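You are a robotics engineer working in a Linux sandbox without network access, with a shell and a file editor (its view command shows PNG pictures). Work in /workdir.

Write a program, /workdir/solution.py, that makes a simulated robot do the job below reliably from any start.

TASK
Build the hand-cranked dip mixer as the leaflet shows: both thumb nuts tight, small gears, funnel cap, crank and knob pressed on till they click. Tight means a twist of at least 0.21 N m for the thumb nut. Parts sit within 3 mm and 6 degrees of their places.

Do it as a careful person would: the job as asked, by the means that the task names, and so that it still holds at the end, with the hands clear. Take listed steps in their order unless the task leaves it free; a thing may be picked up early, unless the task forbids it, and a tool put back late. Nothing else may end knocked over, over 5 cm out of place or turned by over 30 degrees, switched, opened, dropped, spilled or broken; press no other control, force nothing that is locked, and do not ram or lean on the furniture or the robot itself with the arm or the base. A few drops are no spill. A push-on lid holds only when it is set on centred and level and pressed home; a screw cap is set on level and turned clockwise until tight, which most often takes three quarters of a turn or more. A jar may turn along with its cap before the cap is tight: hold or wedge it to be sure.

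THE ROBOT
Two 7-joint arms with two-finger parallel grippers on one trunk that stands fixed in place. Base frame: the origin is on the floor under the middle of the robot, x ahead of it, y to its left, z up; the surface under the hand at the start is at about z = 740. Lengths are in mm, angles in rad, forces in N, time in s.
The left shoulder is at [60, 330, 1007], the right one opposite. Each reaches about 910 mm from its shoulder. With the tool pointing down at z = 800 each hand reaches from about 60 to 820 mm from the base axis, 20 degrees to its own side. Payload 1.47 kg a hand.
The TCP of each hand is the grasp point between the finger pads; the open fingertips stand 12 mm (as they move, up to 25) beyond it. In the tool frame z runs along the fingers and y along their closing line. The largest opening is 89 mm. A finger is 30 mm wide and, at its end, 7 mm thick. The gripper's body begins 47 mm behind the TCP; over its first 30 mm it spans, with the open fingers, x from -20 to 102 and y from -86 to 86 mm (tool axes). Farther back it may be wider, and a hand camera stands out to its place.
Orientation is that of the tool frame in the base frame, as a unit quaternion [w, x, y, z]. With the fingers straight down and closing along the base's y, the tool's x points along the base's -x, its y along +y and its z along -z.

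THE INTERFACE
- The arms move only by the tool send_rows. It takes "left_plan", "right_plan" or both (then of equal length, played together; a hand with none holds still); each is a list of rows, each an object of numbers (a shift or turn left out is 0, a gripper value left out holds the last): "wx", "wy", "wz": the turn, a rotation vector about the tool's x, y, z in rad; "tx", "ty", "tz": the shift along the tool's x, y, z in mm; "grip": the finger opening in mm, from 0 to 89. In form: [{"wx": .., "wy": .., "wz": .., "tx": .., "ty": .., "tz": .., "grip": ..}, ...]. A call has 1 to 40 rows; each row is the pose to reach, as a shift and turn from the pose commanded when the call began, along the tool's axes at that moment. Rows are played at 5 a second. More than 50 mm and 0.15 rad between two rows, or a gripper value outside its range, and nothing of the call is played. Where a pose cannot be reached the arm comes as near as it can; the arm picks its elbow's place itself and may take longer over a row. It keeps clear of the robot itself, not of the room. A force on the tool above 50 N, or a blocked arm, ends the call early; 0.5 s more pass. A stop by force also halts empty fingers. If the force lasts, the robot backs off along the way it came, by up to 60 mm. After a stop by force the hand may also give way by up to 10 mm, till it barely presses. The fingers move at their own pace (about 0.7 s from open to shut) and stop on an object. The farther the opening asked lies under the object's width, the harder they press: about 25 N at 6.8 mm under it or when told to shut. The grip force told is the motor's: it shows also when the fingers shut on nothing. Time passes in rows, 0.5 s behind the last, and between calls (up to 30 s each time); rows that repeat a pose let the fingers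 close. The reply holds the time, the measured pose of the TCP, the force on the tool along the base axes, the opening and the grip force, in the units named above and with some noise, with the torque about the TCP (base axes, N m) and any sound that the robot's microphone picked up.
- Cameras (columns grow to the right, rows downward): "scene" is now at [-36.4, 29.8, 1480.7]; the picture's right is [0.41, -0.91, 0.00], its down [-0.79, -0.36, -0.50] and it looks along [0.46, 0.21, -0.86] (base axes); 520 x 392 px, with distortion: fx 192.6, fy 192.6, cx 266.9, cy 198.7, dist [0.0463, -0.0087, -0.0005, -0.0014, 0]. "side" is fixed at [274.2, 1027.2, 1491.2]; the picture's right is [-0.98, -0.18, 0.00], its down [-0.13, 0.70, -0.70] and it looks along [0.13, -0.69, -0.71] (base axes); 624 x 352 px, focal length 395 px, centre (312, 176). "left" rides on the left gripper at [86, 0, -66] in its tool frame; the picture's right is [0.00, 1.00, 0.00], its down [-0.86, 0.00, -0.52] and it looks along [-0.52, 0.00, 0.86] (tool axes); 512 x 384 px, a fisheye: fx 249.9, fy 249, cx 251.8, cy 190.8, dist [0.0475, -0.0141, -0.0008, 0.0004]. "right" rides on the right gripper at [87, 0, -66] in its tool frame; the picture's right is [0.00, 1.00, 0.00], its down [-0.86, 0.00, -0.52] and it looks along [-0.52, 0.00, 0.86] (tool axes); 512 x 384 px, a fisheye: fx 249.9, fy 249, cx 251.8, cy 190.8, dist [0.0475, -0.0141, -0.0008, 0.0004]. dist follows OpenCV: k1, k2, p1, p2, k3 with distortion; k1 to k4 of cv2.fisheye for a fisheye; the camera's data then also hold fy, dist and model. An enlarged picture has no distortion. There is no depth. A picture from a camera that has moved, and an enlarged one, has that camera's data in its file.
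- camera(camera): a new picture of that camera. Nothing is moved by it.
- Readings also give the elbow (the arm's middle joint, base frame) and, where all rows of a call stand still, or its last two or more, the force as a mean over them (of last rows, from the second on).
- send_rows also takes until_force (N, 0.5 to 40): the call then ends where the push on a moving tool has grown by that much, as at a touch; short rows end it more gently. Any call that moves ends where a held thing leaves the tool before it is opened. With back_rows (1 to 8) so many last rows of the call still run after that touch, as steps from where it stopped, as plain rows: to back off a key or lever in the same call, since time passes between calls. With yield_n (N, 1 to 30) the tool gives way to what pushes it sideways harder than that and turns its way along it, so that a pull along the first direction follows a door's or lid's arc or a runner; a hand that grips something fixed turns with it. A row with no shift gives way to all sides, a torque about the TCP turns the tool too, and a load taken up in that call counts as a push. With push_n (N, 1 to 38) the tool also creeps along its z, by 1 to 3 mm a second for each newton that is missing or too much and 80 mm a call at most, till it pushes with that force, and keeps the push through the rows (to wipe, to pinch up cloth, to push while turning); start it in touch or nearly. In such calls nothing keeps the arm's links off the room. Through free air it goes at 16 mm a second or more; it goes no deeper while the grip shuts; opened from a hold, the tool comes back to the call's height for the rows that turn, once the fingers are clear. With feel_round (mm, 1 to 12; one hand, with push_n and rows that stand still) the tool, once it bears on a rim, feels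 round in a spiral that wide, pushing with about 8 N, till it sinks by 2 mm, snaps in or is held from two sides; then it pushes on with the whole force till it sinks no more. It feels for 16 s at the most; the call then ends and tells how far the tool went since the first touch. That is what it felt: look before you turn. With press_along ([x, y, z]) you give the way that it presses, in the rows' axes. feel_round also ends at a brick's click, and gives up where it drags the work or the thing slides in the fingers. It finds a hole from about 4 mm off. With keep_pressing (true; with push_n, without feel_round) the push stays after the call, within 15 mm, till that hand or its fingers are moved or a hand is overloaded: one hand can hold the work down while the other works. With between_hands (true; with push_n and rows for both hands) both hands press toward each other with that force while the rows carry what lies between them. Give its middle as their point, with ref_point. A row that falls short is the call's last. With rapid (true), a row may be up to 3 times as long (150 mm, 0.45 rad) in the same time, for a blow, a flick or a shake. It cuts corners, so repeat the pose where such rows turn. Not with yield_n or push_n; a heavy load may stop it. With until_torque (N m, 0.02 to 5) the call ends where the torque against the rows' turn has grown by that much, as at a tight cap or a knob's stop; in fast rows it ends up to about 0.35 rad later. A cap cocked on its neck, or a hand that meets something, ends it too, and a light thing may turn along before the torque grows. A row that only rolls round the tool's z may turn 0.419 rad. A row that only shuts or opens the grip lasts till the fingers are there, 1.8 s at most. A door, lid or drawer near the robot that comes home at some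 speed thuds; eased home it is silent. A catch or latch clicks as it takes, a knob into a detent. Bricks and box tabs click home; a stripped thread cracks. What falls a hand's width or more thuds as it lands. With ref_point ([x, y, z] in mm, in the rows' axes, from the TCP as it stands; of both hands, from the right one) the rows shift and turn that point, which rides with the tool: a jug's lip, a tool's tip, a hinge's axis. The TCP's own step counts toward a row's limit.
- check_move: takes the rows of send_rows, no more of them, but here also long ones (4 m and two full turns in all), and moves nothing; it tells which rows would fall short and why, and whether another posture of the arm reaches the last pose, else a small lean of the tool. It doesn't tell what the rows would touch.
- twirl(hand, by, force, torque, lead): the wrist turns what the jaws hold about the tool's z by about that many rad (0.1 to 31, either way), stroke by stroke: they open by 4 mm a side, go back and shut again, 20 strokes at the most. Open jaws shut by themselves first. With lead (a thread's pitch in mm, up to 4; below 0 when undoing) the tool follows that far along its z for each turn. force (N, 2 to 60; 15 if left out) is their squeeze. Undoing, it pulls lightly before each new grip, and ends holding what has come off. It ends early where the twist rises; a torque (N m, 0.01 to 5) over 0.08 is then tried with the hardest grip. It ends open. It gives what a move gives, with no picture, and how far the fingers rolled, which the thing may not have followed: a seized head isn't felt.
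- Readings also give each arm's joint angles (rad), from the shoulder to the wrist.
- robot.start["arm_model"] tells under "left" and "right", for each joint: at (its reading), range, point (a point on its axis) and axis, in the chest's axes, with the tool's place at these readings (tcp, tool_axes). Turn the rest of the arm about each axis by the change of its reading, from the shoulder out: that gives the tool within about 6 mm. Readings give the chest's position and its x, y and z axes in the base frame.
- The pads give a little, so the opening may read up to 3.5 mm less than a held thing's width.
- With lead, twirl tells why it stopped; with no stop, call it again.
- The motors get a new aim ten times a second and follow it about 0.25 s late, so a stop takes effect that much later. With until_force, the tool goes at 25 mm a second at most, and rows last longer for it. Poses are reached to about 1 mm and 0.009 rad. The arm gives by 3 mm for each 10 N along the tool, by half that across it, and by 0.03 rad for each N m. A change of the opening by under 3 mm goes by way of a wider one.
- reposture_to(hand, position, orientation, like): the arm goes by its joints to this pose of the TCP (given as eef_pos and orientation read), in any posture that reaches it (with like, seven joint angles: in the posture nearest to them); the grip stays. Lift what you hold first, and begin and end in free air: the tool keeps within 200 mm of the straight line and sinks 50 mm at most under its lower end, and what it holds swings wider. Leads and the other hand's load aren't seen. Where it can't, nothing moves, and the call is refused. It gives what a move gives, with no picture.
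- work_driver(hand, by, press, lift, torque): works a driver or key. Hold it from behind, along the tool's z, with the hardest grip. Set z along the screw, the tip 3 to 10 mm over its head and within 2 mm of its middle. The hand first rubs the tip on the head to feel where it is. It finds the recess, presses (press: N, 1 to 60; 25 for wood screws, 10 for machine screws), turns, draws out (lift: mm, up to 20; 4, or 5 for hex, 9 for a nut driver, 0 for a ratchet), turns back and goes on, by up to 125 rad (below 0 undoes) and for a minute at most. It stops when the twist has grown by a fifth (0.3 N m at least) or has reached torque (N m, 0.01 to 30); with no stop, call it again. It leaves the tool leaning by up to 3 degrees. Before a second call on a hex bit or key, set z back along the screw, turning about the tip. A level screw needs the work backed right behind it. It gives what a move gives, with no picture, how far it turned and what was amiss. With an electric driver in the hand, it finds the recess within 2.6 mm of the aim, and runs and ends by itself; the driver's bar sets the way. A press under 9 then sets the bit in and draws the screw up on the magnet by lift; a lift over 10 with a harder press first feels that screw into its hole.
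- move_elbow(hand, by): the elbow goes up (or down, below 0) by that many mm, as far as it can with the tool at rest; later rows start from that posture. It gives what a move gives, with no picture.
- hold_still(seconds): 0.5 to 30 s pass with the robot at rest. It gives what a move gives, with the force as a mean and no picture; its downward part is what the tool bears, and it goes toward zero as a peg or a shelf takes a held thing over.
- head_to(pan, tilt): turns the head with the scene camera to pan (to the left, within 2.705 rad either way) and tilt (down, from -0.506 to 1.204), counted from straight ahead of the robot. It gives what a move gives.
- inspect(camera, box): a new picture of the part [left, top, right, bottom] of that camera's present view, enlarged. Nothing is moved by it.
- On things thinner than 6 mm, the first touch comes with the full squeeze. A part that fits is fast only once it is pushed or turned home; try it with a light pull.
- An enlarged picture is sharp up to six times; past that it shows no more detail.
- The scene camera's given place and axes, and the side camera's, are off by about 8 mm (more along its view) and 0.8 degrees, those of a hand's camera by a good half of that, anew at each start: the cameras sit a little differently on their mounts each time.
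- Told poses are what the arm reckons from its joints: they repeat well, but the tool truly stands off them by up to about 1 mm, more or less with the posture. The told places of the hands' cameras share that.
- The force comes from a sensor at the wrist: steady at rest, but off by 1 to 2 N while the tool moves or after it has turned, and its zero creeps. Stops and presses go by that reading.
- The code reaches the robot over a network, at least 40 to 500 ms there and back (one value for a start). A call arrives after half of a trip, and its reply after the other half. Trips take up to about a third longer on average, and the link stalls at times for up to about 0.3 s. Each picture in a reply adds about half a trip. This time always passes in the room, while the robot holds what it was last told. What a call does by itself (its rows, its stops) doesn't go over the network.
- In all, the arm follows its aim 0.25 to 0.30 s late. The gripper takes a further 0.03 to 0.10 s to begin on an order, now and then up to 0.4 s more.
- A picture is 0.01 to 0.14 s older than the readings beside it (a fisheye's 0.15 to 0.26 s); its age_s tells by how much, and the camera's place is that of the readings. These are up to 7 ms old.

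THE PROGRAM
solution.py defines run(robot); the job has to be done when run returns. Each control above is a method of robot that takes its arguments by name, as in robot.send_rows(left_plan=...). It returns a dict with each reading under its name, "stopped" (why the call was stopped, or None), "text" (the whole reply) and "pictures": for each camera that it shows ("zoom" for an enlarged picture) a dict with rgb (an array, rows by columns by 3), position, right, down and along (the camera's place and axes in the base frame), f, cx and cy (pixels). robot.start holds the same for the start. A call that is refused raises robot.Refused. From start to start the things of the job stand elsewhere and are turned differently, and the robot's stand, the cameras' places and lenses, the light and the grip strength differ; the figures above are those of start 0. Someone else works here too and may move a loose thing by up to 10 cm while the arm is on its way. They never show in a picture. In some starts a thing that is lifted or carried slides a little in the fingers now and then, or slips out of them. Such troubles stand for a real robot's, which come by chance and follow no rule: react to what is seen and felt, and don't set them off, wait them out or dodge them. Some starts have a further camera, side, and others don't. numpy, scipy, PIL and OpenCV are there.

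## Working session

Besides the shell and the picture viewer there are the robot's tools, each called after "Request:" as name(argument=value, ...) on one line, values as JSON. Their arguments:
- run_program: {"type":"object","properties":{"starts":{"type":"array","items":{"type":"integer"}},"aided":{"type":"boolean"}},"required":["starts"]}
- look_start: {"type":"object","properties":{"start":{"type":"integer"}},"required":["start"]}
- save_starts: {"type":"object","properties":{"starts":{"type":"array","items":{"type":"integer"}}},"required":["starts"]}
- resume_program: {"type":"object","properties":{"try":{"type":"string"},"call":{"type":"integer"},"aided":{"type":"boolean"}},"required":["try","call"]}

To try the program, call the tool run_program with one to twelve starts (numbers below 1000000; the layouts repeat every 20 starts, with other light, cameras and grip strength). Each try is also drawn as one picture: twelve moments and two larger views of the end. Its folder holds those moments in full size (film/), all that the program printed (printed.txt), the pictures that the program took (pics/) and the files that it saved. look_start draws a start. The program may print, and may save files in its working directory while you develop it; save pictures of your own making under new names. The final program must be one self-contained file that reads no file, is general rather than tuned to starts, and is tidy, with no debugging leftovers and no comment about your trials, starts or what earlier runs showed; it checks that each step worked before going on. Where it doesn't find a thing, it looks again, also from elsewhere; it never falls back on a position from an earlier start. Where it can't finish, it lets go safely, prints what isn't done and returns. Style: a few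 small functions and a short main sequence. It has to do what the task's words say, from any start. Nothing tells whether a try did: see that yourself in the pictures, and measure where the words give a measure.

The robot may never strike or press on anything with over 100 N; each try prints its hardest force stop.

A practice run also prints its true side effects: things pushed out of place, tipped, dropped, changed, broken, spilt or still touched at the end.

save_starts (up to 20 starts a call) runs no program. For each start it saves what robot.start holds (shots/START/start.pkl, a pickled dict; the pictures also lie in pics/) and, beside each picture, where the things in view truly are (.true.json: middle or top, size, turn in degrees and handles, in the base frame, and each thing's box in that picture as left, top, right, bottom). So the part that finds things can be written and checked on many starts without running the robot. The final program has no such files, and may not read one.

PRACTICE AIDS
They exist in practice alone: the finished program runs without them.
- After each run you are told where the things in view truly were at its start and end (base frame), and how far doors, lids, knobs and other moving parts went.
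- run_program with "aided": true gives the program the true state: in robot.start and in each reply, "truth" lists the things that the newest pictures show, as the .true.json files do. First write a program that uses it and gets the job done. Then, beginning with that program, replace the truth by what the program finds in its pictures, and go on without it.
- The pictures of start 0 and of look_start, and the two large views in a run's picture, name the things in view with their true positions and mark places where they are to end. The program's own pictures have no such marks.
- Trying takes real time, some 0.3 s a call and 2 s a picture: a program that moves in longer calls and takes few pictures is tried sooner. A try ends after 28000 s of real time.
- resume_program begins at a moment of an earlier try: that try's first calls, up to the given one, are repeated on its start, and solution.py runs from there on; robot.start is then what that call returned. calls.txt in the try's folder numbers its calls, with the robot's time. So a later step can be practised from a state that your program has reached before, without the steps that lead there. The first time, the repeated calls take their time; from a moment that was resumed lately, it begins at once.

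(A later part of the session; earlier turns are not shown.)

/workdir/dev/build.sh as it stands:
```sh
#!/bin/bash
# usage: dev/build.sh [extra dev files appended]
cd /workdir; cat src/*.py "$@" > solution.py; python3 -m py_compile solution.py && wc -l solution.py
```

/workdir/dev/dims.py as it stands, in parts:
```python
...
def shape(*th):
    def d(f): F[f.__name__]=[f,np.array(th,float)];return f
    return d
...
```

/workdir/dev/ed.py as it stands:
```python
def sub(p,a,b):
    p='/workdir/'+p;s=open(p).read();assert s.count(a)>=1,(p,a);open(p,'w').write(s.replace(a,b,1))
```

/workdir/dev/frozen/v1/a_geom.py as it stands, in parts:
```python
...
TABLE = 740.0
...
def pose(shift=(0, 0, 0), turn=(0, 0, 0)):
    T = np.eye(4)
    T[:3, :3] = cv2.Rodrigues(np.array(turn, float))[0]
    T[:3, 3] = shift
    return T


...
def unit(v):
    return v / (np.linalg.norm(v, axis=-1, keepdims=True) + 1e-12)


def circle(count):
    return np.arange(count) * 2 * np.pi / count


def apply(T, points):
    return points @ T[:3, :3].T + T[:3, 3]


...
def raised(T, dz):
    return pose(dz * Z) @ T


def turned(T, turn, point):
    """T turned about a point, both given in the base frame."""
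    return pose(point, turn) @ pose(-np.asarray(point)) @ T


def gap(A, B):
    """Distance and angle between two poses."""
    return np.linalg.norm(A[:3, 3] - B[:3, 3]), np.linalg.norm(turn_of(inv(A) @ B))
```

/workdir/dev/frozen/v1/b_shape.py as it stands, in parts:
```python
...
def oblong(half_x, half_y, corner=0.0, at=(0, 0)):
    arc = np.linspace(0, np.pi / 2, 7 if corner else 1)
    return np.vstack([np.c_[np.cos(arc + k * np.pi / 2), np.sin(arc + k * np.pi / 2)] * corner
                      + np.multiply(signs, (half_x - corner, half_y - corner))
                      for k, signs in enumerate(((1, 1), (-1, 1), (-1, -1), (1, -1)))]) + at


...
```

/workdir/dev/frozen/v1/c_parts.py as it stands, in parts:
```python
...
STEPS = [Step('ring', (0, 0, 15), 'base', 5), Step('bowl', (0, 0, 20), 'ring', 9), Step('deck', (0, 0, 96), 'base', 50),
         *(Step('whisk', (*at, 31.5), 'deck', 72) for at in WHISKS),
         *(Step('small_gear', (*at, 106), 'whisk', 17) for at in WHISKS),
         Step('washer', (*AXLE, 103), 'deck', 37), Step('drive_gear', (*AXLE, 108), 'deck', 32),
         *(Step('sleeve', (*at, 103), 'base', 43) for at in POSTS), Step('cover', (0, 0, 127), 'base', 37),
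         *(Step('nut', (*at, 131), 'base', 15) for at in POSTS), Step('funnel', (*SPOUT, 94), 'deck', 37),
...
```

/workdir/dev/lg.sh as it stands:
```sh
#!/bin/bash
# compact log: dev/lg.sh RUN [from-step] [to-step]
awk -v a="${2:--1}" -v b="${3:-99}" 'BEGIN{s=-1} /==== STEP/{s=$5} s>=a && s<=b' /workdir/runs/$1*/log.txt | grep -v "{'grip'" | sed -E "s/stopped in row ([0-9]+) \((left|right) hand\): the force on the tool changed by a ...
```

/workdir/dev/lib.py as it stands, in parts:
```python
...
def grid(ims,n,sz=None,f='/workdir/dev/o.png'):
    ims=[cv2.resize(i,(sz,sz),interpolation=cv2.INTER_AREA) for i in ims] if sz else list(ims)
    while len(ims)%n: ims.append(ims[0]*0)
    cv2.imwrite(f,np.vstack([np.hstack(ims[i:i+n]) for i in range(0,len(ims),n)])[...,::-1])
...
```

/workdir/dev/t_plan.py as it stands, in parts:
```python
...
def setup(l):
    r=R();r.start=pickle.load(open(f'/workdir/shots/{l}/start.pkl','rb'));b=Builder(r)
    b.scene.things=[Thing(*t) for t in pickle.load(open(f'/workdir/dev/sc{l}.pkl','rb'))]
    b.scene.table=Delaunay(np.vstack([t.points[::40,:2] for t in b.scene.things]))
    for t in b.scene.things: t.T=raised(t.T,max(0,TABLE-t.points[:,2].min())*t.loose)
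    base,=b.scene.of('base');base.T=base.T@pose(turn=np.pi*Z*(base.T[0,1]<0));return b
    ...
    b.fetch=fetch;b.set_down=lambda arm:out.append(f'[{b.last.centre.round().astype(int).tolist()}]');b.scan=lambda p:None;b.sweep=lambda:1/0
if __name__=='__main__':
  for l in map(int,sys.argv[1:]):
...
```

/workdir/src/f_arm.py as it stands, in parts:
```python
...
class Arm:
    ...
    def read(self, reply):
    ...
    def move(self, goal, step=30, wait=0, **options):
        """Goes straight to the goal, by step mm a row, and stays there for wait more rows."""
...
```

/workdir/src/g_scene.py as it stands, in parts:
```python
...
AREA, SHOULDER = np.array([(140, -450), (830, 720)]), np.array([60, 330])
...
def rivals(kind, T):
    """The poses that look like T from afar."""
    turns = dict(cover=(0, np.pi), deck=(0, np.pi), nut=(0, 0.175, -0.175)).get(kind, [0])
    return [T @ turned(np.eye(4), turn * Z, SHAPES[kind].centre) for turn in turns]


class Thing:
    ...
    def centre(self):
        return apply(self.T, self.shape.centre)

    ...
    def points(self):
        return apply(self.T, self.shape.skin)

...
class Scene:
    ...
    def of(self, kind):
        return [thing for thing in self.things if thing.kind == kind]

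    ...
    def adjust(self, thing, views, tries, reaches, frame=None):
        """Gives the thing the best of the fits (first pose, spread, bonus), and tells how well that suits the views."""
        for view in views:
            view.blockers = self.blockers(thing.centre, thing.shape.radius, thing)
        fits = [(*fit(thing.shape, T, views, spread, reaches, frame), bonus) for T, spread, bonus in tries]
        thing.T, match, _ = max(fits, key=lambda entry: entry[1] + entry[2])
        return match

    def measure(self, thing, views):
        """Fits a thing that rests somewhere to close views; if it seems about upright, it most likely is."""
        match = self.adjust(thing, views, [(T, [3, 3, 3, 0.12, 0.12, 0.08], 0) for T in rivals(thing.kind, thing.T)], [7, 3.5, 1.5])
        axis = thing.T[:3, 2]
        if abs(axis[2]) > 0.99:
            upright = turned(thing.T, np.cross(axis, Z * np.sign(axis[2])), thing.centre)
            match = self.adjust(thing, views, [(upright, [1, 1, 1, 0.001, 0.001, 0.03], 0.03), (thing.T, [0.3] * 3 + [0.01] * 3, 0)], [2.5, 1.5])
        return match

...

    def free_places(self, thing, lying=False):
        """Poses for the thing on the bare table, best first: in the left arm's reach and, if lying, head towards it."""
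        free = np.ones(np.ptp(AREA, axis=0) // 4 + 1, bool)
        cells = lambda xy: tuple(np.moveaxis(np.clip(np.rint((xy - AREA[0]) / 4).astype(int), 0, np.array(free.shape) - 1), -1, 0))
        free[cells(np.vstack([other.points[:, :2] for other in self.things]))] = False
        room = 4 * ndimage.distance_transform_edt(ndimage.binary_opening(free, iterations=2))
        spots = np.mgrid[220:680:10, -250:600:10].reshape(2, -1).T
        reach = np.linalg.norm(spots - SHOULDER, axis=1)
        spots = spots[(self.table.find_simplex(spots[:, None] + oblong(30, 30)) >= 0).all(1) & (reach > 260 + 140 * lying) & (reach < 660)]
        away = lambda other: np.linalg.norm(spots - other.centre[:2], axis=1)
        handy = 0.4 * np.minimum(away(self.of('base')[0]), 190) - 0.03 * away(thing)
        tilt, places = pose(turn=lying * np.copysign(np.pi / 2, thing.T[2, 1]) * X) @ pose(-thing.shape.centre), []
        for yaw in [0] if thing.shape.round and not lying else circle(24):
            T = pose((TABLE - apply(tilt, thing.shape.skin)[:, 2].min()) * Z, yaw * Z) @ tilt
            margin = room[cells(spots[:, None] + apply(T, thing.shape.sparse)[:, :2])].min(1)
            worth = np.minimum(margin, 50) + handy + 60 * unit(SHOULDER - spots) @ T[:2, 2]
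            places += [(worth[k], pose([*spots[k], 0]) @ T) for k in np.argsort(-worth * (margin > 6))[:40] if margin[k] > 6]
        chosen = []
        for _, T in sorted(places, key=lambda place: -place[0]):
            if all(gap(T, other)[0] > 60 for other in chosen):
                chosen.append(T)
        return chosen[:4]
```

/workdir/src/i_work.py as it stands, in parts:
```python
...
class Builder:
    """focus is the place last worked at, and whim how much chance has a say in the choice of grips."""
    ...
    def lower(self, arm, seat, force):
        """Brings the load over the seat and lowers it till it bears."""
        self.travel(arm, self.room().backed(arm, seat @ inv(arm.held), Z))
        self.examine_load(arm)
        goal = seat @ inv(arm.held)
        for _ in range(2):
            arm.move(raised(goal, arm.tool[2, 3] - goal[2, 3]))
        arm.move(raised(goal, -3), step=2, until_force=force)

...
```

```bash
cd /workdir; cat > /tmp/t8.py <<'P'
exec(open('/workdir/dev/t_plan.py').read().split("if __name__")[0])
ims=[]
for l in (3,18,7,8,10,11,14,12):
    b=setup(l);sc=b.scene
    im=np.full((350,590,3),255,np.uint8);px=lambda xy:np.c_[(720-xy[:,1])/2,(830-xy[:,0])/2].astype(int)
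    cv2.polylines(im,[px(sc.table.points[e]) for e in sc.table.convex_hull],False,(0,0,255))
    for t in sc.things:
        for u in px(t.points[:,:2]): cv2.circle(im,u.tolist(),1,(0,160,0) if t.kind=='deck' else (255,0,0) if t.kind=='ring' else (90,90,90) if t.loose else (180,180,180),-1)
    th,=sc.of('deck');P=sc.free_places(th)
    for T in P: cv2.polylines(im,[px(apply(T,np.c_[oblong(90,58,at=(0,4)),np.zeros(4)])[:,:2])],True,(0,200,200))
    cv2.circle(im,px(np.array([[60,330]]))[0].tolist(),330,(200,0,200));cv2.circle(im,px(np.array([[60,330]]))[0].tolist(),130,(200,0,200))
    cv2.putText(im,str(l),(5,20),0,.7,(0,0,0));ims.append(cv2.resize(im,None,fx=.7,fy=.7,interpolation=cv2.INTER_AREA))
grid(ims,3)
P
export OMP_NUM_THREADS=1 OPENBLAS_NUM_THREADS=1; python3 /tmp/t8.py
```

```text
(no output)
```

View /workdir/dev/o.png

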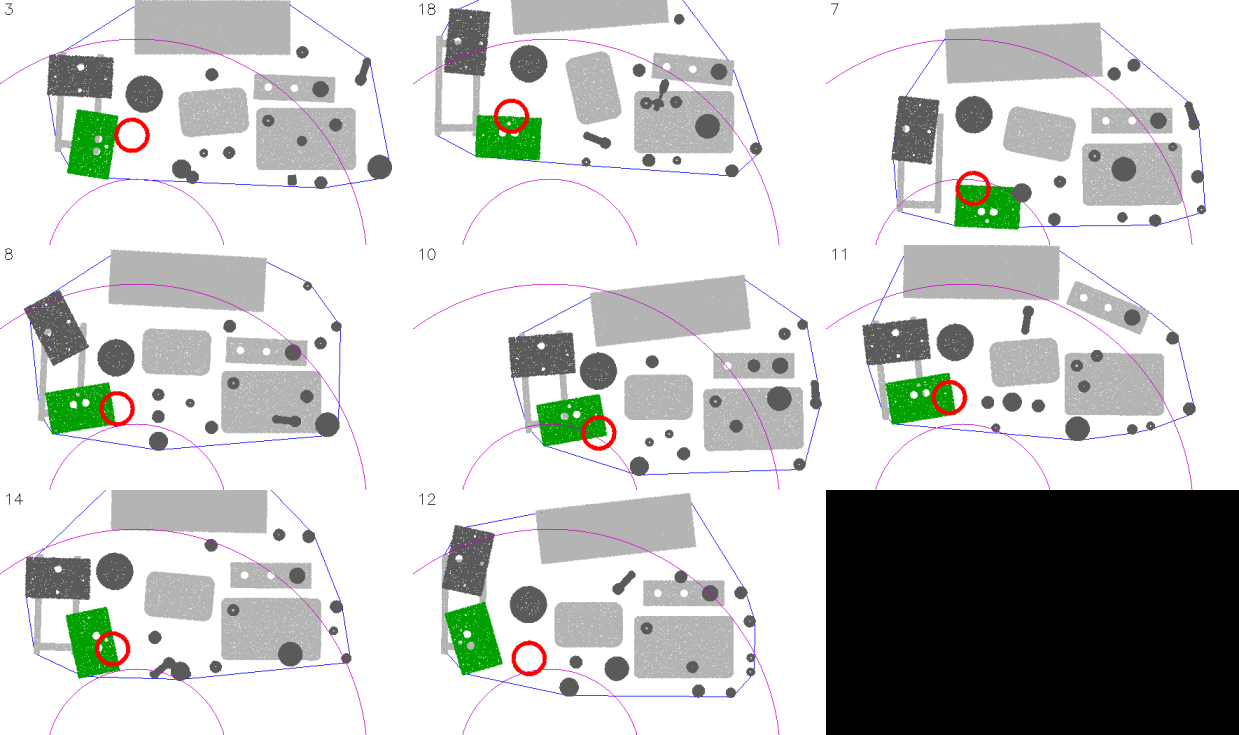

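```bash
cd /workdir; cat > /tmp/e5.py <<'P'
exec(open('/workdir/dev/ed.py').read())
G='src/g_scene.py'
sub(G,'''        """Poses for the thing on the bare table, best first: in the left arm's reach and, if lying, head towards it."""
        free = np.ones(np.ptp(AREA, axis=0) // 4 + 1, bool)
''','''        """Poses on the bare table, for plates also on the rails, best first: near the left arm and, if lying, head towards it."""
        plate, free = thing.kind in ('deck', 'cover'), np.ones(np.ptp(AREA, axis=0) // 4 + 1, bool)
        others = [other for other in self.things if other is not thing and not (plate and other.kind == 'rails')]
''')
sub(G,'for other in self.things]))] = False','for other in others]))] = False')
sub(G,'''T = pose((TABLE - apply(tilt, thing.shape.skin)[:, 2].min()) * Z, yaw * Z) @ tilt''','''T = pose((TABLE + 14 * plate - apply(tilt, thing.shape.skin)[:, 2].min()) * Z, yaw * Z) @ tilt''')
sub('src/i_work.py','arm.move(raised(goal, -3), step=2, until_force=force)','arm.move(raised(goal, -17), step=2, until_force=force)')
P
python3 /tmp/e5.py; export OMP_NUM_THREADS=1 OPENBLAS_NUM_THREADS=1; python3 /tmp/t8.py; cat dev/t_one.py; cat dev/scene.log | tail -n +15
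```

```text
exec(open('/workdir/dev/lib.py').read())
ims=[]
for a in sys.argv[1:]:
    s,k=a.split(':');s=int(s)
    S,C,M=calibrated(s);sc=Scene();sc.things=[Thing(*t) for t in pickle.load(open(f'/workdir/dev/sc{s%20}.pkl','rb')) if t[0]!=k]
    ch=Map(S,*AREA)
    for t in sc.things: ch.ignore(t.shape,t.T)
    g=ch.candidates(SHAPES[k],PARTS[k][0],*attitudes(k,True),PARTS[k][1]);n=0
    for T,score in g:
        t=Thing(k,T)
        if any(map(t.overlaps,sc.things)): continue
        c0=t.centre;m=sc.refit(t,S) or 0
        col=ch.mean_of
        print(s,c0.round(),t.centre.round(),t.T[2,:3],round(score,3),round(m,2))
        if n<4:
            v=min(S,key=lambda v:np.linalg.norm(v.T[:2,3]-t.centre[:2]));u=v.pixels(t.centre).astype(int)*3
            im=np.pad(draw(v,t.shape,t.T,s=3),((400,400),(400,400),(0,0)));ims.append(im[max(0,u[1]+200):max(0,u[1]+200)+400,max(0,u[0]+200):max(0,u[0]+200)+400])
        n+=1
        if n>=8: break
grid([i for i in ims if i.shape[:2]==(400,400)],4)
25 54 [] ['cover e11 tilt 2/8']
    drive_gear [([624, -368, 769], 2, 0.54)] others [0.25, 0.25, 0.2]
    funnel [([582, -272, 811], 11, 0.56)] others [0.25, 0.22, 0.2]
    crank [([312, -109, 752], 96, 0.43)] others [0.34, 0.32, 0.31]
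46 72 [] ['funnel e4 tilt 11/0']
```

View /workdir/dev/o.png

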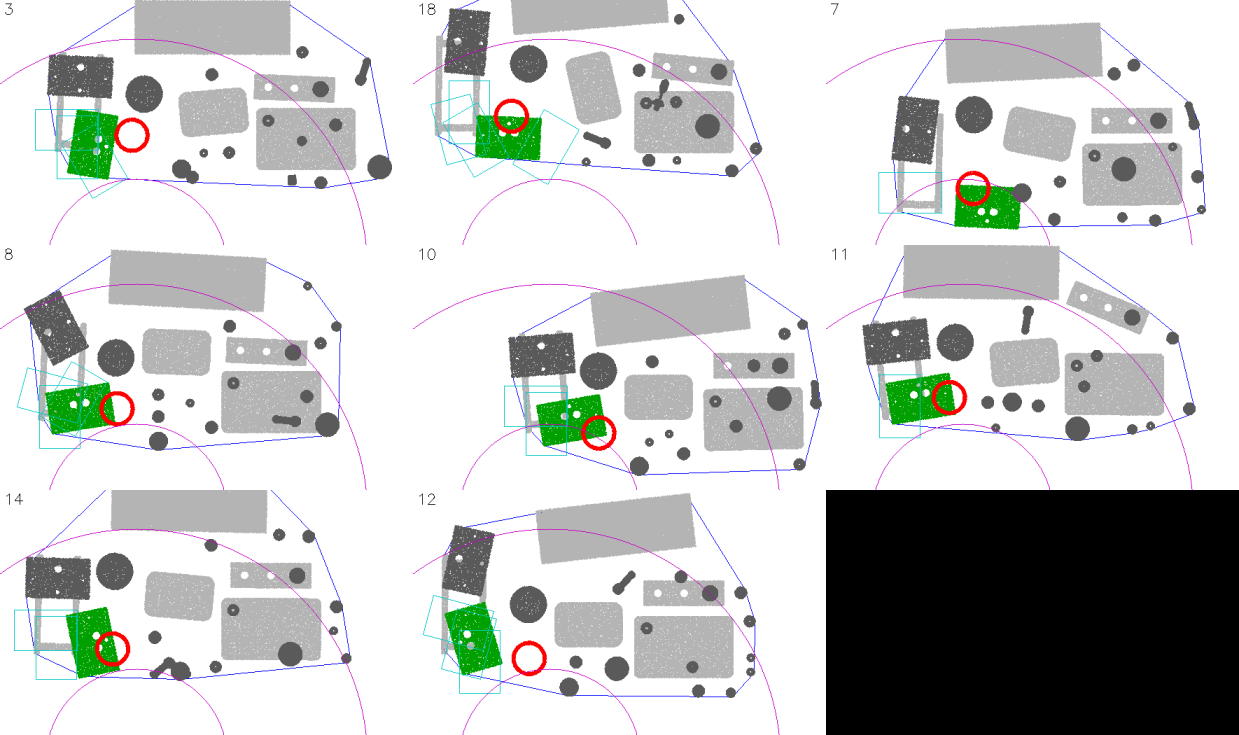

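```bash
cd /workdir; cat > /tmp/e6.py <<'P'
exec(open('/workdir/dev/ed.py').read())
s=open('/workdir/src/g_scene.py').read();i=s.index('    def free_places')
open('/workdir/src/g_scene.py','w').write(s[:i]+'''    def floor_plan(self, things):
        """For each cell of a 4 mm grid: how far it is from the things, and how far inside the known table."""
        grid = np.moveaxis(np.mgrid[AREA[0, 0]:AREA[1, 0]:4, AREA[0, 1]:AREA[1, 1]:4], 0, -1)
        free = cKDTree(np.vstack([thing.points[:, :2] for thing in things])).query(grid, distance_upper_bound=6)[0] > 4
        return [4 * ndimage.distance_transform_edt(cells) for cells in (free, self.table.find_simplex(grid) >= 0)]

    def free_places(self, thing, lying=False):
        """Poses on the bare table, for plates also on the rails, best first: near the left arm and, if lying, head towards it."""
        plate = thing.kind in ('deck', 'cover')
        room, inside = self.floor_plan(other for other in self.things if other is not thing and not (plate and other.kind == 'rails'))
        cells = lambda xy: tuple(np.clip(np.rint((xy - AREA[0]) / 4).astype(int), 0, np.array(room.shape) - 1).T)
        spots = np.mgrid[220:680:10, -250:600:10].reshape(2, -1).T
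        reach = np.linalg.norm(spots - SHOULDER, axis=1)
        spots = spots[(inside[cells(spots)] > 30) & (reach > 260 + 140 * lying) & (reach < 660)]
        away = lambda other: np.linalg.norm(spots - other.centre[:2], axis=1)
        handy = 0.4 * np.minimum(away(self.of('base')[0]), 190) - 0.03 * away(thing)
        tilt, places = pose(turn=lying * np.copysign(np.pi / 2, thing.T[2, 1]) * X) @ pose(-thing.shape.centre), []
        for yaw in [0] if thing.shape.round and not lying else circle(24):
            T = pose((TABLE + 14 * plate - apply(tilt, thing.shape.skin)[:, 2].min()) * Z, yaw * Z) @ tilt
            footprint = cells(spots[:, None] + apply(T, thing.shape.sparse)[:, :2])
            margin = room[footprint].min(0)
            worth = np.minimum(margin, 50) + handy + 200 * np.mean(inside[footprint] > 0, axis=0) + 60 * unit(SHOULDER - spots) @ T[:2, 2]
            places += [(worth[k], pose([*spots[k], 0]) @ T) for k in np.argsort(-worth * (margin > 5))[:40] if margin[k] > 5]
        chosen = []
        for _, T in sorted(places, key=lambda place: -place[0]):
            if all(gap(T, other)[0] > 60 for other in chosen):
                chosen.append(T)
        return chosen[:4]
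''')
sub('src/g_scene.py','''        match = self.adjust(thing, views, [(T, [3, 3, 3, 0.12, 0.12, 0.08], 0) for T in rivals(thing.kind, thing.T)], [7, 3.5, 1.5])
        axis = thing.T[:3, 2]
''','''        spread, reaches, first, centre = [3, 3, 3, 0.12, 0.12, 0.08], [7, 3.5, 1.5], thing.T, thing.centre
        match = self.adjust(thing, views, [(T, spread, 0) for T in rivals(thing.kind, first)], reaches)
        if match < 0.5 and thing.shape.radius < 60 and thing.step is None:
            tipped = [turned(first, by * pose(turn=yaw * Z)[:3, 0], centre) for by in (0.35, 0.75) for yaw in circle(8)]
            match = self.adjust(thing, views, [(thing.T, spread, 0.05), *((T, spread, 0) for T in tipped)], reaches)
        axis = thing.T[:3, 2]
''')
sub('src/g_scene.py',' and thing.step is None:\n            tipped',':\n            tipped')
P
python3 /tmp/e6.py; export OMP_NUM_THREADS=1 OPENBLAS_NUM_THREADS=1; time python3 dev/t_plan.py 7; cat > dev/x_short.py <<'P'
_bi=Builder.build_in
Builder.build_in=lambda self,step:_bi(self,step) if STEPS.index(step)<3 else None
P
dev/build.sh dev/x_debug.py dev/x_short.py
```

```text
7 30s deck L20:4 [[300, 450, 776]] ring R0:4 bowl L0:3 deck L0:1 whisk L0:2 whisk R0:2 small_ R0:3 small_ R0:4 washer L0:6 drive_ L0:2 sleeve L0:3 sleeve R0:3 cover L0:3 nut L0:3 nut L0:3 funnel R0:2 cap R0:4 crank None crank>R20:5 [[260, 50, 758]] crank R0:3 knob L0:2
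1463 solution.py
real	0m33.464s
user	0m32.502s
sys	0m0.419s
```

Request:
run_program(starts=[47])

```text
start 47: the program ran to its end; ended at 554 s after 345 calls; force stops 0; side effects: none; picture: runs/016_start47/film.png
truly, at the start (base frame, mm): mixer base middle [447.0, 111.0, 813.0], turned 78.0 degrees; bowl ring middle [291.0, 300.0, 747.0], turned -84.0 degrees; dip bowl middle [502.0, 298.0, 775.0], turned -94.0 degrees; gear deck middle [236.0, 258.0, 774.0], turned -93.0 degrees; mixer whisk middle [204.0, 69.0, 785.0], turned -128.0 degrees; mixer whisk middle [644.0, -160.0, 785.0], turned 84.0 degrees; thrust washer middle [385.0, -47.0, 761.0], turned -90.0 degrees; drive gear middle [346.0, -131.0, 778.0], turned -53.0 degrees; spacer sleeve middle [410.0, -271.0, 762.0], turned -103.0 degrees; spacer sleeve middle [230.0, -353.0, 752.0], turned 162.0 degrees; gear cover middle [459.0, 464.0, 762.0], turned -7.0 degrees; feed funnel middle [485.0, -230.0, 811.0], turned -90.0 degrees; small gear middle [324.0, -342.0, 749.0], turned -178.0 degrees; small gear middle [618.0, -104.0, 749.0], turned -177.0 degrees; thumb nut middle [312.0, 52.0, 748.0], turned -112.0 degrees; thumb nut middle [200.0, -219.0, 748.0], turned -34.0 degrees
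truly, at the end (base frame, mm): mixer base middle [447.0, 111.0, 813.0], turned 78.0 degrees; bowl ring middle [448.0, 111.0, 763.0], turned -89.0 degrees; dip bowl middle [448.0, 110.0, 796.0], turned 179.0 degrees; gear deck middle [451.0, 110.0, 858.0], turned -102.0 degrees; mixer whisk middle [204.0, 69.0, 785.0], turned -128.0 degrees; mixer whisk middle [644.0, -160.0, 785.0], turned 84.0 degrees; thrust washer middle [385.0, -47.0, 761.0], turned -90.0 degrees; drive gear middle [346.0, -131.0, 778.0], turned -53.0 degrees; spacer sleeve middle [410.0, -271.0, 762.0], turned -103.0 degrees; spacer sleeve middle [230.0, -353.0, 752.0], turned 162.0 degrees; gear cover middle [459.0, 464.0, 762.0], turned -7.0 degrees; feed funnel middle [485.0, -230.0, 811.0], turned -90.0 degrees; small gear middle [324.0, -342.0, 749.0], turned -178.0 degrees; small gear middle [618.0, -104.0, 749.0], turned -177.0 degrees; thumb nut middle [312.0, 52.0, 748.0], turned -112.0 degrees; thumb nut middle [200.0, -219.0, 748.0], turned -34.0 degrees
The mixer is built.
calls 345 t 554.1
```

```bash
cd /workdir; W=190 dev/lg.sh 016 | grep -v '^\[[0-9]*\] [lr] [0-9]' | grep -v 'fit#.* 1 m' | head -90
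```

```text
[0] CALL sweep
[120] fit#1 base 6 m 0.69 d [2.58 1.74 0.02] deg [-0.01 0.01 -2.94] at [447.32 111.18 740.02] tilt 0.0
[141] fit#8 base 6 m 0.65 d [1.41 1.55 0.02] deg [0.02 0.03 -2.69] at [447.31 112.36 740.02] tilt 0.0
[141] update 32 56s missing [] new [(base, [447, 111, 813], 0), (leaflet, [679, 155, 874], 60), (rack, [486, -154, 779], 0), (board, [332, -155, 755], 0), (rails, [365, 451, 747], 0), (deck,
[141] choose washer 0.7s left cost 5.6 tilt 0 w 29.6 G [-0. 0. 25.19]
[141] choose nut 0.8s left cost 3.2 tilt 0 w 29 G [-0. -0. 30.72]
[141] choose nut 0.6s right cost 3.2 tilt 0 w 29 G [-0. -0. 30.72]
[141] choose cap 0.6s right cost 4.1 tilt 0 w 49.2 G [-0. 0. 26.24]
[141] ==== STEP 0 ring
[141] CALL set_aside ring
[141] CALL set_aside deck
[141] choose deck 2.0s left cost 4.0 tilt 20 w 12 G [8.52 30.7 43.05]
[152] fit#15 deck 2 m 0.86 d [0.12 0.18 0.19] deg [0.15 -0.07 -0.13] at [235.33 259.5 751.24] tilt 8.4
[152] fit#16 deck 2 m 0.53 d [0.21 -0.1 0.22] deg [0.42 0.11 -0.06] at [243.26 258.89 752.38] tilt 8.3
[152] choose deck 0.5s left cost 4.0 tilt 20 w 12 G [8.52 30.7 43.05]
[162] CALL set_down left
[172] CALL scan [300.29 449.89 775.41]
[189] update 5 1s missing [] new []
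[189] CALL scan [236.03 258.3 773.37]
[205] update 5 2s missing [] new []
[205] choose ring 1.6s right cost 3.7 tilt 0 w 10 G [-0. 43. 32.35]
[215] fit#28 ring 2 m 0.81 d [-0.57 1.15 -1.78] deg [-1.32 0.86 0.91] at [290.3 301.64 739.65] tilt 0.2
[215] fit#29 ring 2 m 0.80 d [-0.01 0.02 -0.04] deg [0. -0. 0.12] at [290.28 301.63 739.62] tilt 0.0
[215] fit#30 ring 2 m 0.81 d [-0. 0. -0.] deg [-0.01 0. 0.01] at [290.29 301.64 739.65] tilt 0.2
[215] choose ring 1.3s right cost 3.7 tilt 0 w 10 G [0. 43. 32.35]
[235] fit#37 mixer 2 m 0.47 d [-0.36 1.14 0.32] deg [0. 0.02 0.48] at [0.31 -2.57 0.48] tilt 0.0
[235] fit#38 base 2 m 0.47 d [0.01 0.03 0.07] deg [0. 0.02 0.01] at [446.63 112.09 740.37] tilt 0.1
[243] INSERT ring True h -0.2 
[253] fit#44 ring 2 m 0.79 d [0.7 -0.22 -0.15] deg [-0.29 -0.26 0.34] at [447.38 111.84 755.23] tilt 0.4
[253] fit#45 ring 2 m 0.78 d [0.05 0.02 0.06] deg [-0.01 -0.01 0.06] at [447.4 111.89 755.28] tilt 0.0
[253] fit#46 ring 2 m 0.79 d [0. 0. 0.] deg [0. 0. 0.01] at [447.38 111.84 755.23] tilt 0.4
[253] DONE 0 ring off [0.05 0.78 -0.09] tilt 0.0 yaw 0.4
[253] ==== STEP 1 bowl
[253] choose bowl 0.9s left cost 3.2 tilt 0 w 6.4 G [0. 49.16 79.75]
[264] fit#47 bowl 2 m 0.50 d [0.51 -0.23 -0.74] deg [0.07 0.14 0.41] at [502.94 297.61 739.36] tilt 0.2
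[264] fit#48 bowl 2 m 0.50 d [0. 0.02 0.03] deg [-0.01 0.02 0.07] at [503.07 297.67 739.38] tilt 0.0
[264] fit#49 bowl 2 m 0.50 d [0. 0. -0.] deg [-0. 0. 0.01] at [502.94 297.61 739.35] tilt 0.2
[264] choose bowl 0.5s left cost 3.2 tilt 0 w 6.4 G [0. 49.16 79.75]
[284] fit#56 mixer 2 m 0.68 d [0.68 -1.07 0.4] deg [0.02 0. -0.55] at [-0.4 3.44 0.39] tilt 0.0
[284] fit#57 ring 2 m 0.75 d [-0.05 0.08 0.06] deg [0. 0.01 -0.] at [448.03 110.89 755.74] tilt 0.0
[292] INSERT bowl True h 0.6 
[300] fit#63 bowl 2 m 0.50 d [0.24 -1.32 -0.23] deg [-0.17 -0.29 -0.3] at [448.44 109.47 760.51] tilt 0.3
[300] fit#64 bowl 2 m 0.49 d [-0.15 0.09 -0.14] deg [-0.01 -0.02 -0.03] at [448.17 109.66 760.37] tilt 0.0
[300] fit#65 bowl 2 m 0.50 d [0. -0. -0.] deg [-0.01 -0.01 -0.] at [448.45 109.46 760.51] tilt 0.3
[300] DONE 1 bowl off [1.17 1.1 -0.4] tilt 0.0 yaw -0.3
[300] ==== STEP 2 deck
[300] choose deck 0.2s left cost 1.4 tilt 0 w 12 G [-0. 30.7 39.42]
[309] fit#66 deck 2 m 0.86 d [-0.34 0.09 0.05] deg [-0.22 -0.23 -0.09] at [295.8 449.42 753.53] tilt 0.1
[309] fit#67 deck 2 m 0.56 d [-0.27 0.09 -0.17] deg [-0.3 -0.22 -0.15] at [303.87 449.38 753.3] tilt 0.2
[309] fit#68 deck 2 m 0.88 d [-0.02 -0.01 0.02] deg [-0.01 0. 0.02] at [295.8 449.43 753.55] tilt 0.0
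[309] fit#69 deck 2 m 0.88 d [-0. 0.01 0.] deg [-0. -0.01 0.01] at [295.8 449.42 753.53] tilt 0.1
[309] choose deck 0.2s left cost 1.3 tilt 0 w 12 G [-0. 30.7 39.42]
[329] fit#76 mixer 2 m 0.51 d [-0.44 0.69 -0.33] deg [0.02 -0.01 -0.14] at [-0.51 2.09 -0.47] tilt 0.0
[329] fit#77 base 2 m 0.50 d [-0.41 -0.22 0.29] deg [0.02 0.13 0.03] at [446.27 111.56 740.74] tilt 0.2
[336] INSERT deck True h -1.5 
[344] fit#83 deck 2 m 0.81 d [0.37 0.27 -1.6] deg [0.02 -0.2 0.08] at [447.02 111.78 835.13] tilt 0.1
[344] fit#84 deck 2 m 0.53 d [0.54 0.63 -1.94] deg [-0.2 -0.17 0.05] at [455. 110.39 834.79] tilt 0.2
[344] fit#85 deck 2 m 0.81 d [0.01 0.02 -0.02] deg [0.01 -0. -0.01] at [447.02 111.77 835.11] tilt 0.0
[344] fit#86 deck 2 m 0.82 d [0. 0. -0.] deg [-0. -0. -0.] at [447.02 111.78 835.13] tilt 0.1
[344] DONE 2 deck off [-0.36 0.39 -1.63] tilt 0.0 yaw 0.1
[345] END
```

```bash
cd /workdir; dev/build.sh dev/x_debug.py; tail -n +19 dev/scene.log
```

```text
1461 solution.py
46 72 [] ['funnel e4 tilt 11/0']
    ring [([292, 300, 749], 3, 0.73)] others [0.58, 0.57, 0.25]
    funnel [([487, -229, 811], 3, 0.59)] others [0.59, 0.23, 0.13]
27 64 [] []
    cover [([593, 558, 764], 1, 0.61)] others [0.38, 0.37, 0.34]
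    drive_gear [([316, -220, 774], 11, 0.66)] others [0.27, 0.19, 0.18]
28 71 [] []
    drive_gear [([333, -255, 776], 17, 0.67)] others [0.21, 0.16, 0.15]
29 57 [] []
    cover [([515, 352, 764], 1, 0.55)] others [0.33, 0.25, 0.23]
30 60 [] []
    ring [([393, 368, 748], 1, 0.68)] others [0.42, 0.41, 0.4]
31 61 [] []
32 44 [] []
    drive_gear [([349, -314, 775], 13, 0.45)] others [0.38, 0.36, 0.34]
    small_gear [([567, -438, 763], 106, 0.52)] others [0.46, 0.44, 0.4]
33 65 [] ['small_gear e234 tilt 5/0']
    ring [([375, 398, 748], 1, 0.73)] others [0.46, 0.22, 0.22]
    crank [([320, 257, 758], 25, 0.47)] others [0.35, 0.34, 0.32]
34 62 [] []
    cover [([596, 529, 765], 1, 0.6)] others [0.46, 0.36, 0.27]
35 57 [] []
    drive_gear [([223, -162, 774], 12, 0.71)] others [0.3, 0.23, 0.23]
    funnel [([472, -250, 811], 3, 0.74)] others [0.75, 0.37, 0.26]
36 59 [] []
    drive_gear [([578, -275, 768], 1, 0.57)] others [0.3, 0.22, 0.21]
37 54 [] []
    whisk [([558, 11, 760], 77, 0.44)] others [0.29, 0.28, 0.25]
    cap [] others []
38 64 [] ['missing cap']
39 45 [] []
```

Request:
run_program(starts=[60,61,63,64,66,67,69,72,73,74,76,78])

```text
start 60: the program ran to its end; ended at 1568 s after 805 calls; force stops 0; side effects: none; picture: runs/017_start60/film.png
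truly, at the start (base frame, mm): mixer base middle [395.0, 220.0, 813.0], turned -90.0 degrees; bowl ring middle [334.0, 417.0, 747.0], turned -93.0 degrees; dip bowl middle [453.0, 409.0, 775.0], turned -91.0 degrees; gear deck middle [362.0, 595.0, 776.0], turned 40.0 degrees; mixer whisk middle [405.0, 99.0, 754.0], turned -100.0 degrees; mixer whisk middle [619.0, -146.0, 785.0], turned 128.0 degrees; thrust washer middle [385.0, 53.0, 761.0], turned -90.0 degrees; drive gear middle [255.0, -8.0, 778.0], turned 0.0 degrees; spacer sleeve middle [308.0, -176.0, 762.0], turned -56.0 degrees; spacer sleeve middle [199.0, 80.0, 752.0], turned 155.0 degrees; gear cover middle [576.0, 550.0, 765.0], turned 0.0 degrees; feed funnel middle [472.0, -90.0, 811.0], turned -98.0 degrees; small gear middle [527.0, 274.0, 749.0], turned -87.0 degrees; small gear middle [264.0, 253.0, 749.0], turned -44.0 degrees; thumb nut middle [225.0, 167.0, 748.0], turned -16.0 degrees; thumb nut middle [456.0, -196.0, 748.0], turned -62.0 degrees
truly, at the end (base frame, mm): mixer base middle [395.0, 220.0, 813.0], turned -90.0 degrees; bowl ring middle [395.0, 220.0, 763.0], turned -177.0 degrees; dip bowl middle [395.0, 219.0, 796.0], turned 179.0 degrees; gear deck middle [399.0, 221.0, 858.0], turned -90.0 degrees; mixer whisk middle [392.0, 109.0, 754.0], turned 88.0 degrees; mixer whisk middle [386.0, 238.0, 817.0], turned 180.0 degrees; thrust washer middle [386.0, 52.0, 761.0], turned -90.0 degrees; drive gear middle [255.0, -8.0, 778.0], turned 0.0 degrees; spacer sleeve middle [308.0, -176.0, 762.0], turned -56.0 degrees; spacer sleeve middle [199.0, 80.0, 752.0], turned 155.0 degrees; gear cover middle [576.0, 550.0, 765.0], turned 0.0 degrees; feed funnel middle [472.0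, -90.0, 811.0], turned -98.0 degrees; small gear middle [527.0, 274.0, 749.0], turned -87.0 degrees; small gear middle [264.0, 253.0, 749.0], turned -44.0 degrees; thumb nut middle [225.0, 167.0, 748.0], turned -16.0 degrees; thumb nut middle [456.0, -196.0, 748.0], turned -62.0 degrees
Not built in: whisk, small_gear, small_gear, washer, drive_gear, sleeve, sleeve, cover, nut, nut, funnel, cap, crank, knob
calls 805 t 1568.0

start 61: the program ran to its end; ended at 1763 s after 923 calls; force stops 0; side effects: none; picture: runs/017_start61/film.png
truly, at the start (base frame, mm): mixer base middle [445.0, 70.0, 813.0], turned -90.0 degrees; bowl ring middle [360.0, 240.0, 747.0], turned -90.0 degrees; dip bowl middle [520.0, 242.0, 775.0], turned -90.0 degrees; gear deck middle [322.0, 394.0, 776.0], turned 116.0 degrees; mixer whisk middle [580.0, 1.0, 785.0], turned 112.0 degrees; mixer whisk middle [477.0, -392.0, 785.0], turned -165.0 degrees; thrust washer middle [435.0, -97.0, 761.0], turned -90.0 degrees; drive gear middle [418.0, -297.0, 778.0], turned -90.0 degrees; spacer sleeve middle [608.0, -239.0, 752.0], turned 105.0 degrees; spacer sleeve middle [600.0, -340.0, 752.0], turned 39.0 degrees; gear cover middle [509.0, 429.0, 765.0], turned -77.0 degrees; feed funnel middle [535.0, -280.0, 811.0], turned -90.0 degrees; small gear middle [331.0, 83.0, 749.0], turned -53.0 degrees; small gear middle [536.0, -355.0, 749.0], turned -54.0 degrees; thumb nut middle [304.0, -240.0, 758.0], turned -176.0 degrees; thumb nut middle [271.0, -144.0, 748.0], turned -153.0 degrees
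truly, at the end (base frame, mm): mixer base middle [445.0, 70.0, 813.0], turned -90.0 degrees; bowl ring middle [445.0, 70.0, 763.0], turned -79.0 degrees; dip bowl middle [445.0, 70.0, 796.0], turned -165.0 degrees; gear deck middle [449.0, 70.0, 858.0], turned -90.0 degrees; mixer whisk middle [436.0, 52.0, 817.0], turned 170.0 degrees; mixer whisk middle [435.0, 87.0, 817.0], turned -114.0 degrees; thrust washer middle [476.0, 70.0, 846.0], turned -89.0 degrees; drive gear middle [476.0, 70.0, 876.0], turned -27.0 degrees; spacer sleeve middle [444.0, -2.0, 855.0], turned 149.0 degrees; spacer sleeve middle [446.0, 142.0, 855.0], turned 83.0 degrees; gear cover middle [450.0, 70.0, 878.0], turned -90.0 degrees; feed funnel middle [409.0, 70.0, 865.0], turned -76.0 degrees; small gear middle [434.0, 87.0, 856.0], turned 177.0 degrees; small gear middle [436.0, 52.0, 856.0], turned 109.0 degrees; thumb nut middle [444.0, -2.0, 880.0], turned -157.0 degrees; thumb nut middle [445.0, 142.0, 880.0], turned -127.0 degrees
The mixer is built.
calls 923 t 1762.5

start 63: the simulator could not run this start; take another

start 64: the simulator could not run this start; take another

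start 66: the simulator could not run this start; take another

start 67: the simulator could not run this start; take another

start 69: the program ran to its end; ended at 883 s after 501 calls; force stops 0; side effects: none; picture: runs/017_start69/film.png
truly, at the start (base frame, mm): mixer base middle [401.0, 172.0, 813.0], turned -95.0 degrees; bowl ring middle [259.0, 285.0, 747.0], turned -2.0 degrees; dip bowl middle [470.0, 342.0, 775.0], turned -90.0 degrees; gear deck middle [262.0, 558.0, 776.0], turned 88.0 degrees; mixer whisk middle [188.0, -134.0, 785.0], turned 144.0 degrees; mixer whisk middle [235.0, 180.0, 785.0], turned -163.0 degrees; thrust washer middle [385.0, 3.0, 761.0], turned -90.0 degrees; drive gear middle [333.0, -256.0, 776.0], turned -90.0 degrees; spacer sleeve middle [400.0, -172.0, 762.0], turned 147.0 degrees; spacer sleeve middle [294.0, 125.0, 752.0], turned 117.0 degrees; gear cover middle [519.0, 522.0, 765.0], turned 155.0 degrees; feed funnel middle [488.0, -196.0, 811.0], turned -92.0 degrees; small gear middle [630.0, -94.0, 749.0], turned 179.0 degrees; small gear middle [695.0, -128.0, 749.0], turned 131.0 degrees; thumb nut middle [403.0, -244.0, 758.0], turned -120.0 degrees; thumb nut middle [197.0, -216.0, 748.0], turned -99.0 degrees
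truly, at the end (base frame, mm): mixer base middle [401.0, 172.0, 813.0], turned -95.0 degrees; bowl ring middle [401.0, 173.0, 763.0], turned 71.0 degrees; dip bowl middle [401.0, 173.0, 796.0], turned 174.0 degrees; gear deck middle [404.0, 171.0, 858.0], turned -94.0 degrees; mixer whisk middle [390.0, 190.0, 817.0], turned -164.0 degrees; mixer whisk middle [389.0, 155.0, 817.0], turned -153.0 degrees; thrust washer middle [385.0, 3.0, 761.0], turned -90.0 degrees; drive gear middle [333.0, -256.0, 776.0], turned -90.0 degrees; spacer sleeve middle [400.0, -172.0, 762.0], turned 147.0 degrees; spacer sleeve middle [294.0, 125.0, 752.0], turned 117.0 degrees; gear cover middle [519.0, 522.0, 765.0], turned 155.0 degrees; feed funnel middle [488.0, -196.0, 811.0], turned -92.0 degrees; small gear middle [630.0, -94.0, 749.0], turned 179.0 degrees; small gear middle [695.0, -128.0, 749.0], turned 131.0 degrees; thumb nut middle [403.0, -244.0, 758.0], turned -120.0 degrees; thumb nut middle [197.0, -216.0, 748.0], turned -99.0 degrees
Not built in: small_gear, small_gear, washer, drive_gear, sleeve, sleeve, cover, nut, nut, funnel, cap, crank, knob
calls 501 t 882.3

start 72: the program ran to its end; ended at 2401 s after 1141 calls; force stops 0; side effects: none; picture: runs/017_start72/film.png
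truly, at the start (base frame, mm): mixer base middle [445.0, 220.0, 813.0], turned -90.0 degrees; bowl ring middle [348.0, 389.0, 747.0], turned -75.0 degrees; dip bowl middle [502.0, 391.0, 775.0], turned -99.0 degrees; gear deck middle [404.0, 548.0, 776.0], turned -164.0 degrees; mixer whisk middle [581.0, -46.0, 785.0], turned 18.0 degrees; mixer whisk middle [536.0, -218.0, 785.0], turned -9.0 degrees; thrust washer middle [435.0, 53.0, 761.0], turned -90.0 degrees; drive gear middle [319.0, 139.0, 768.0], turned 156.0 degrees; spacer sleeve middle [310.0, -246.0, 752.0], turned 50.0 degrees; spacer sleeve middle [351.0, -247.0, 752.0], turned -174.0 degrees; gear cover middle [627.0, 564.0, 765.0], turned -12.0 degrees; feed funnel middle [535.0, -130.0, 811.0], turned -90.0 degrees; small gear middle [256.0, -97.0, 749.0], turned -119.0 degrees; small gear middle [338.0, 255.0, 749.0], turned -164.0 degrees; thumb nut middle [455.0, -243.0, 748.0], turned -142.0 degrees; thumb nut middle [325.0, -79.0, 758.0], turned -93.0 degrees
truly, at the end (base frame, mm): mixer base middle [445.0, 220.0, 813.0], turned -90.0 degrees; bowl ring middle [445.0, 221.0, 763.0], turned -155.0 degrees; dip bowl middle [445.0, 220.0, 796.0], turned 169.0 degrees; gear deck middle [450.0, 221.0, 858.0], turned -90.0 degrees; mixer whisk middle [436.0, 204.0, 817.0], turned 108.0 degrees; mixer whisk middle [436.0, 239.0, 817.0], turned 35.0 degrees; thrust washer middle [476.0, 221.0, 846.0], turned -104.0 degrees; drive gear middle [476.0, 221.0, 876.0], turned 169.0 degrees; spacer sleeve middle [445.0, 149.0, 855.0], turned 131.0 degrees; spacer sleeve middle [444.0, 292.0, 855.0], turned -145.0 degrees; gear cover middle [450.0, 221.0, 878.0], turned -90.0 degrees; feed funnel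 middle [410.0, 222.0, 865.0], turned -61.0 degrees; small gear middle [436.0, 239.0, 856.0], turned -74.0 degrees; small gear middle [435.0, 205.0, 856.0], turned 109.0 degrees; thumb nut middle [445.0, 292.0, 880.0], turned -128.0 degrees; thumb nut middle [445.0, 148.0, 880.0], turned -69.0 degrees
The mixer is built.
calls 1141 t 2400.7

start 73: the simulator could not run this start; take another

start 74: the simulator could not run this start; take another

start 76: the simulator could not run this start; take another

start 78: the simulator could not run this start; take another
```

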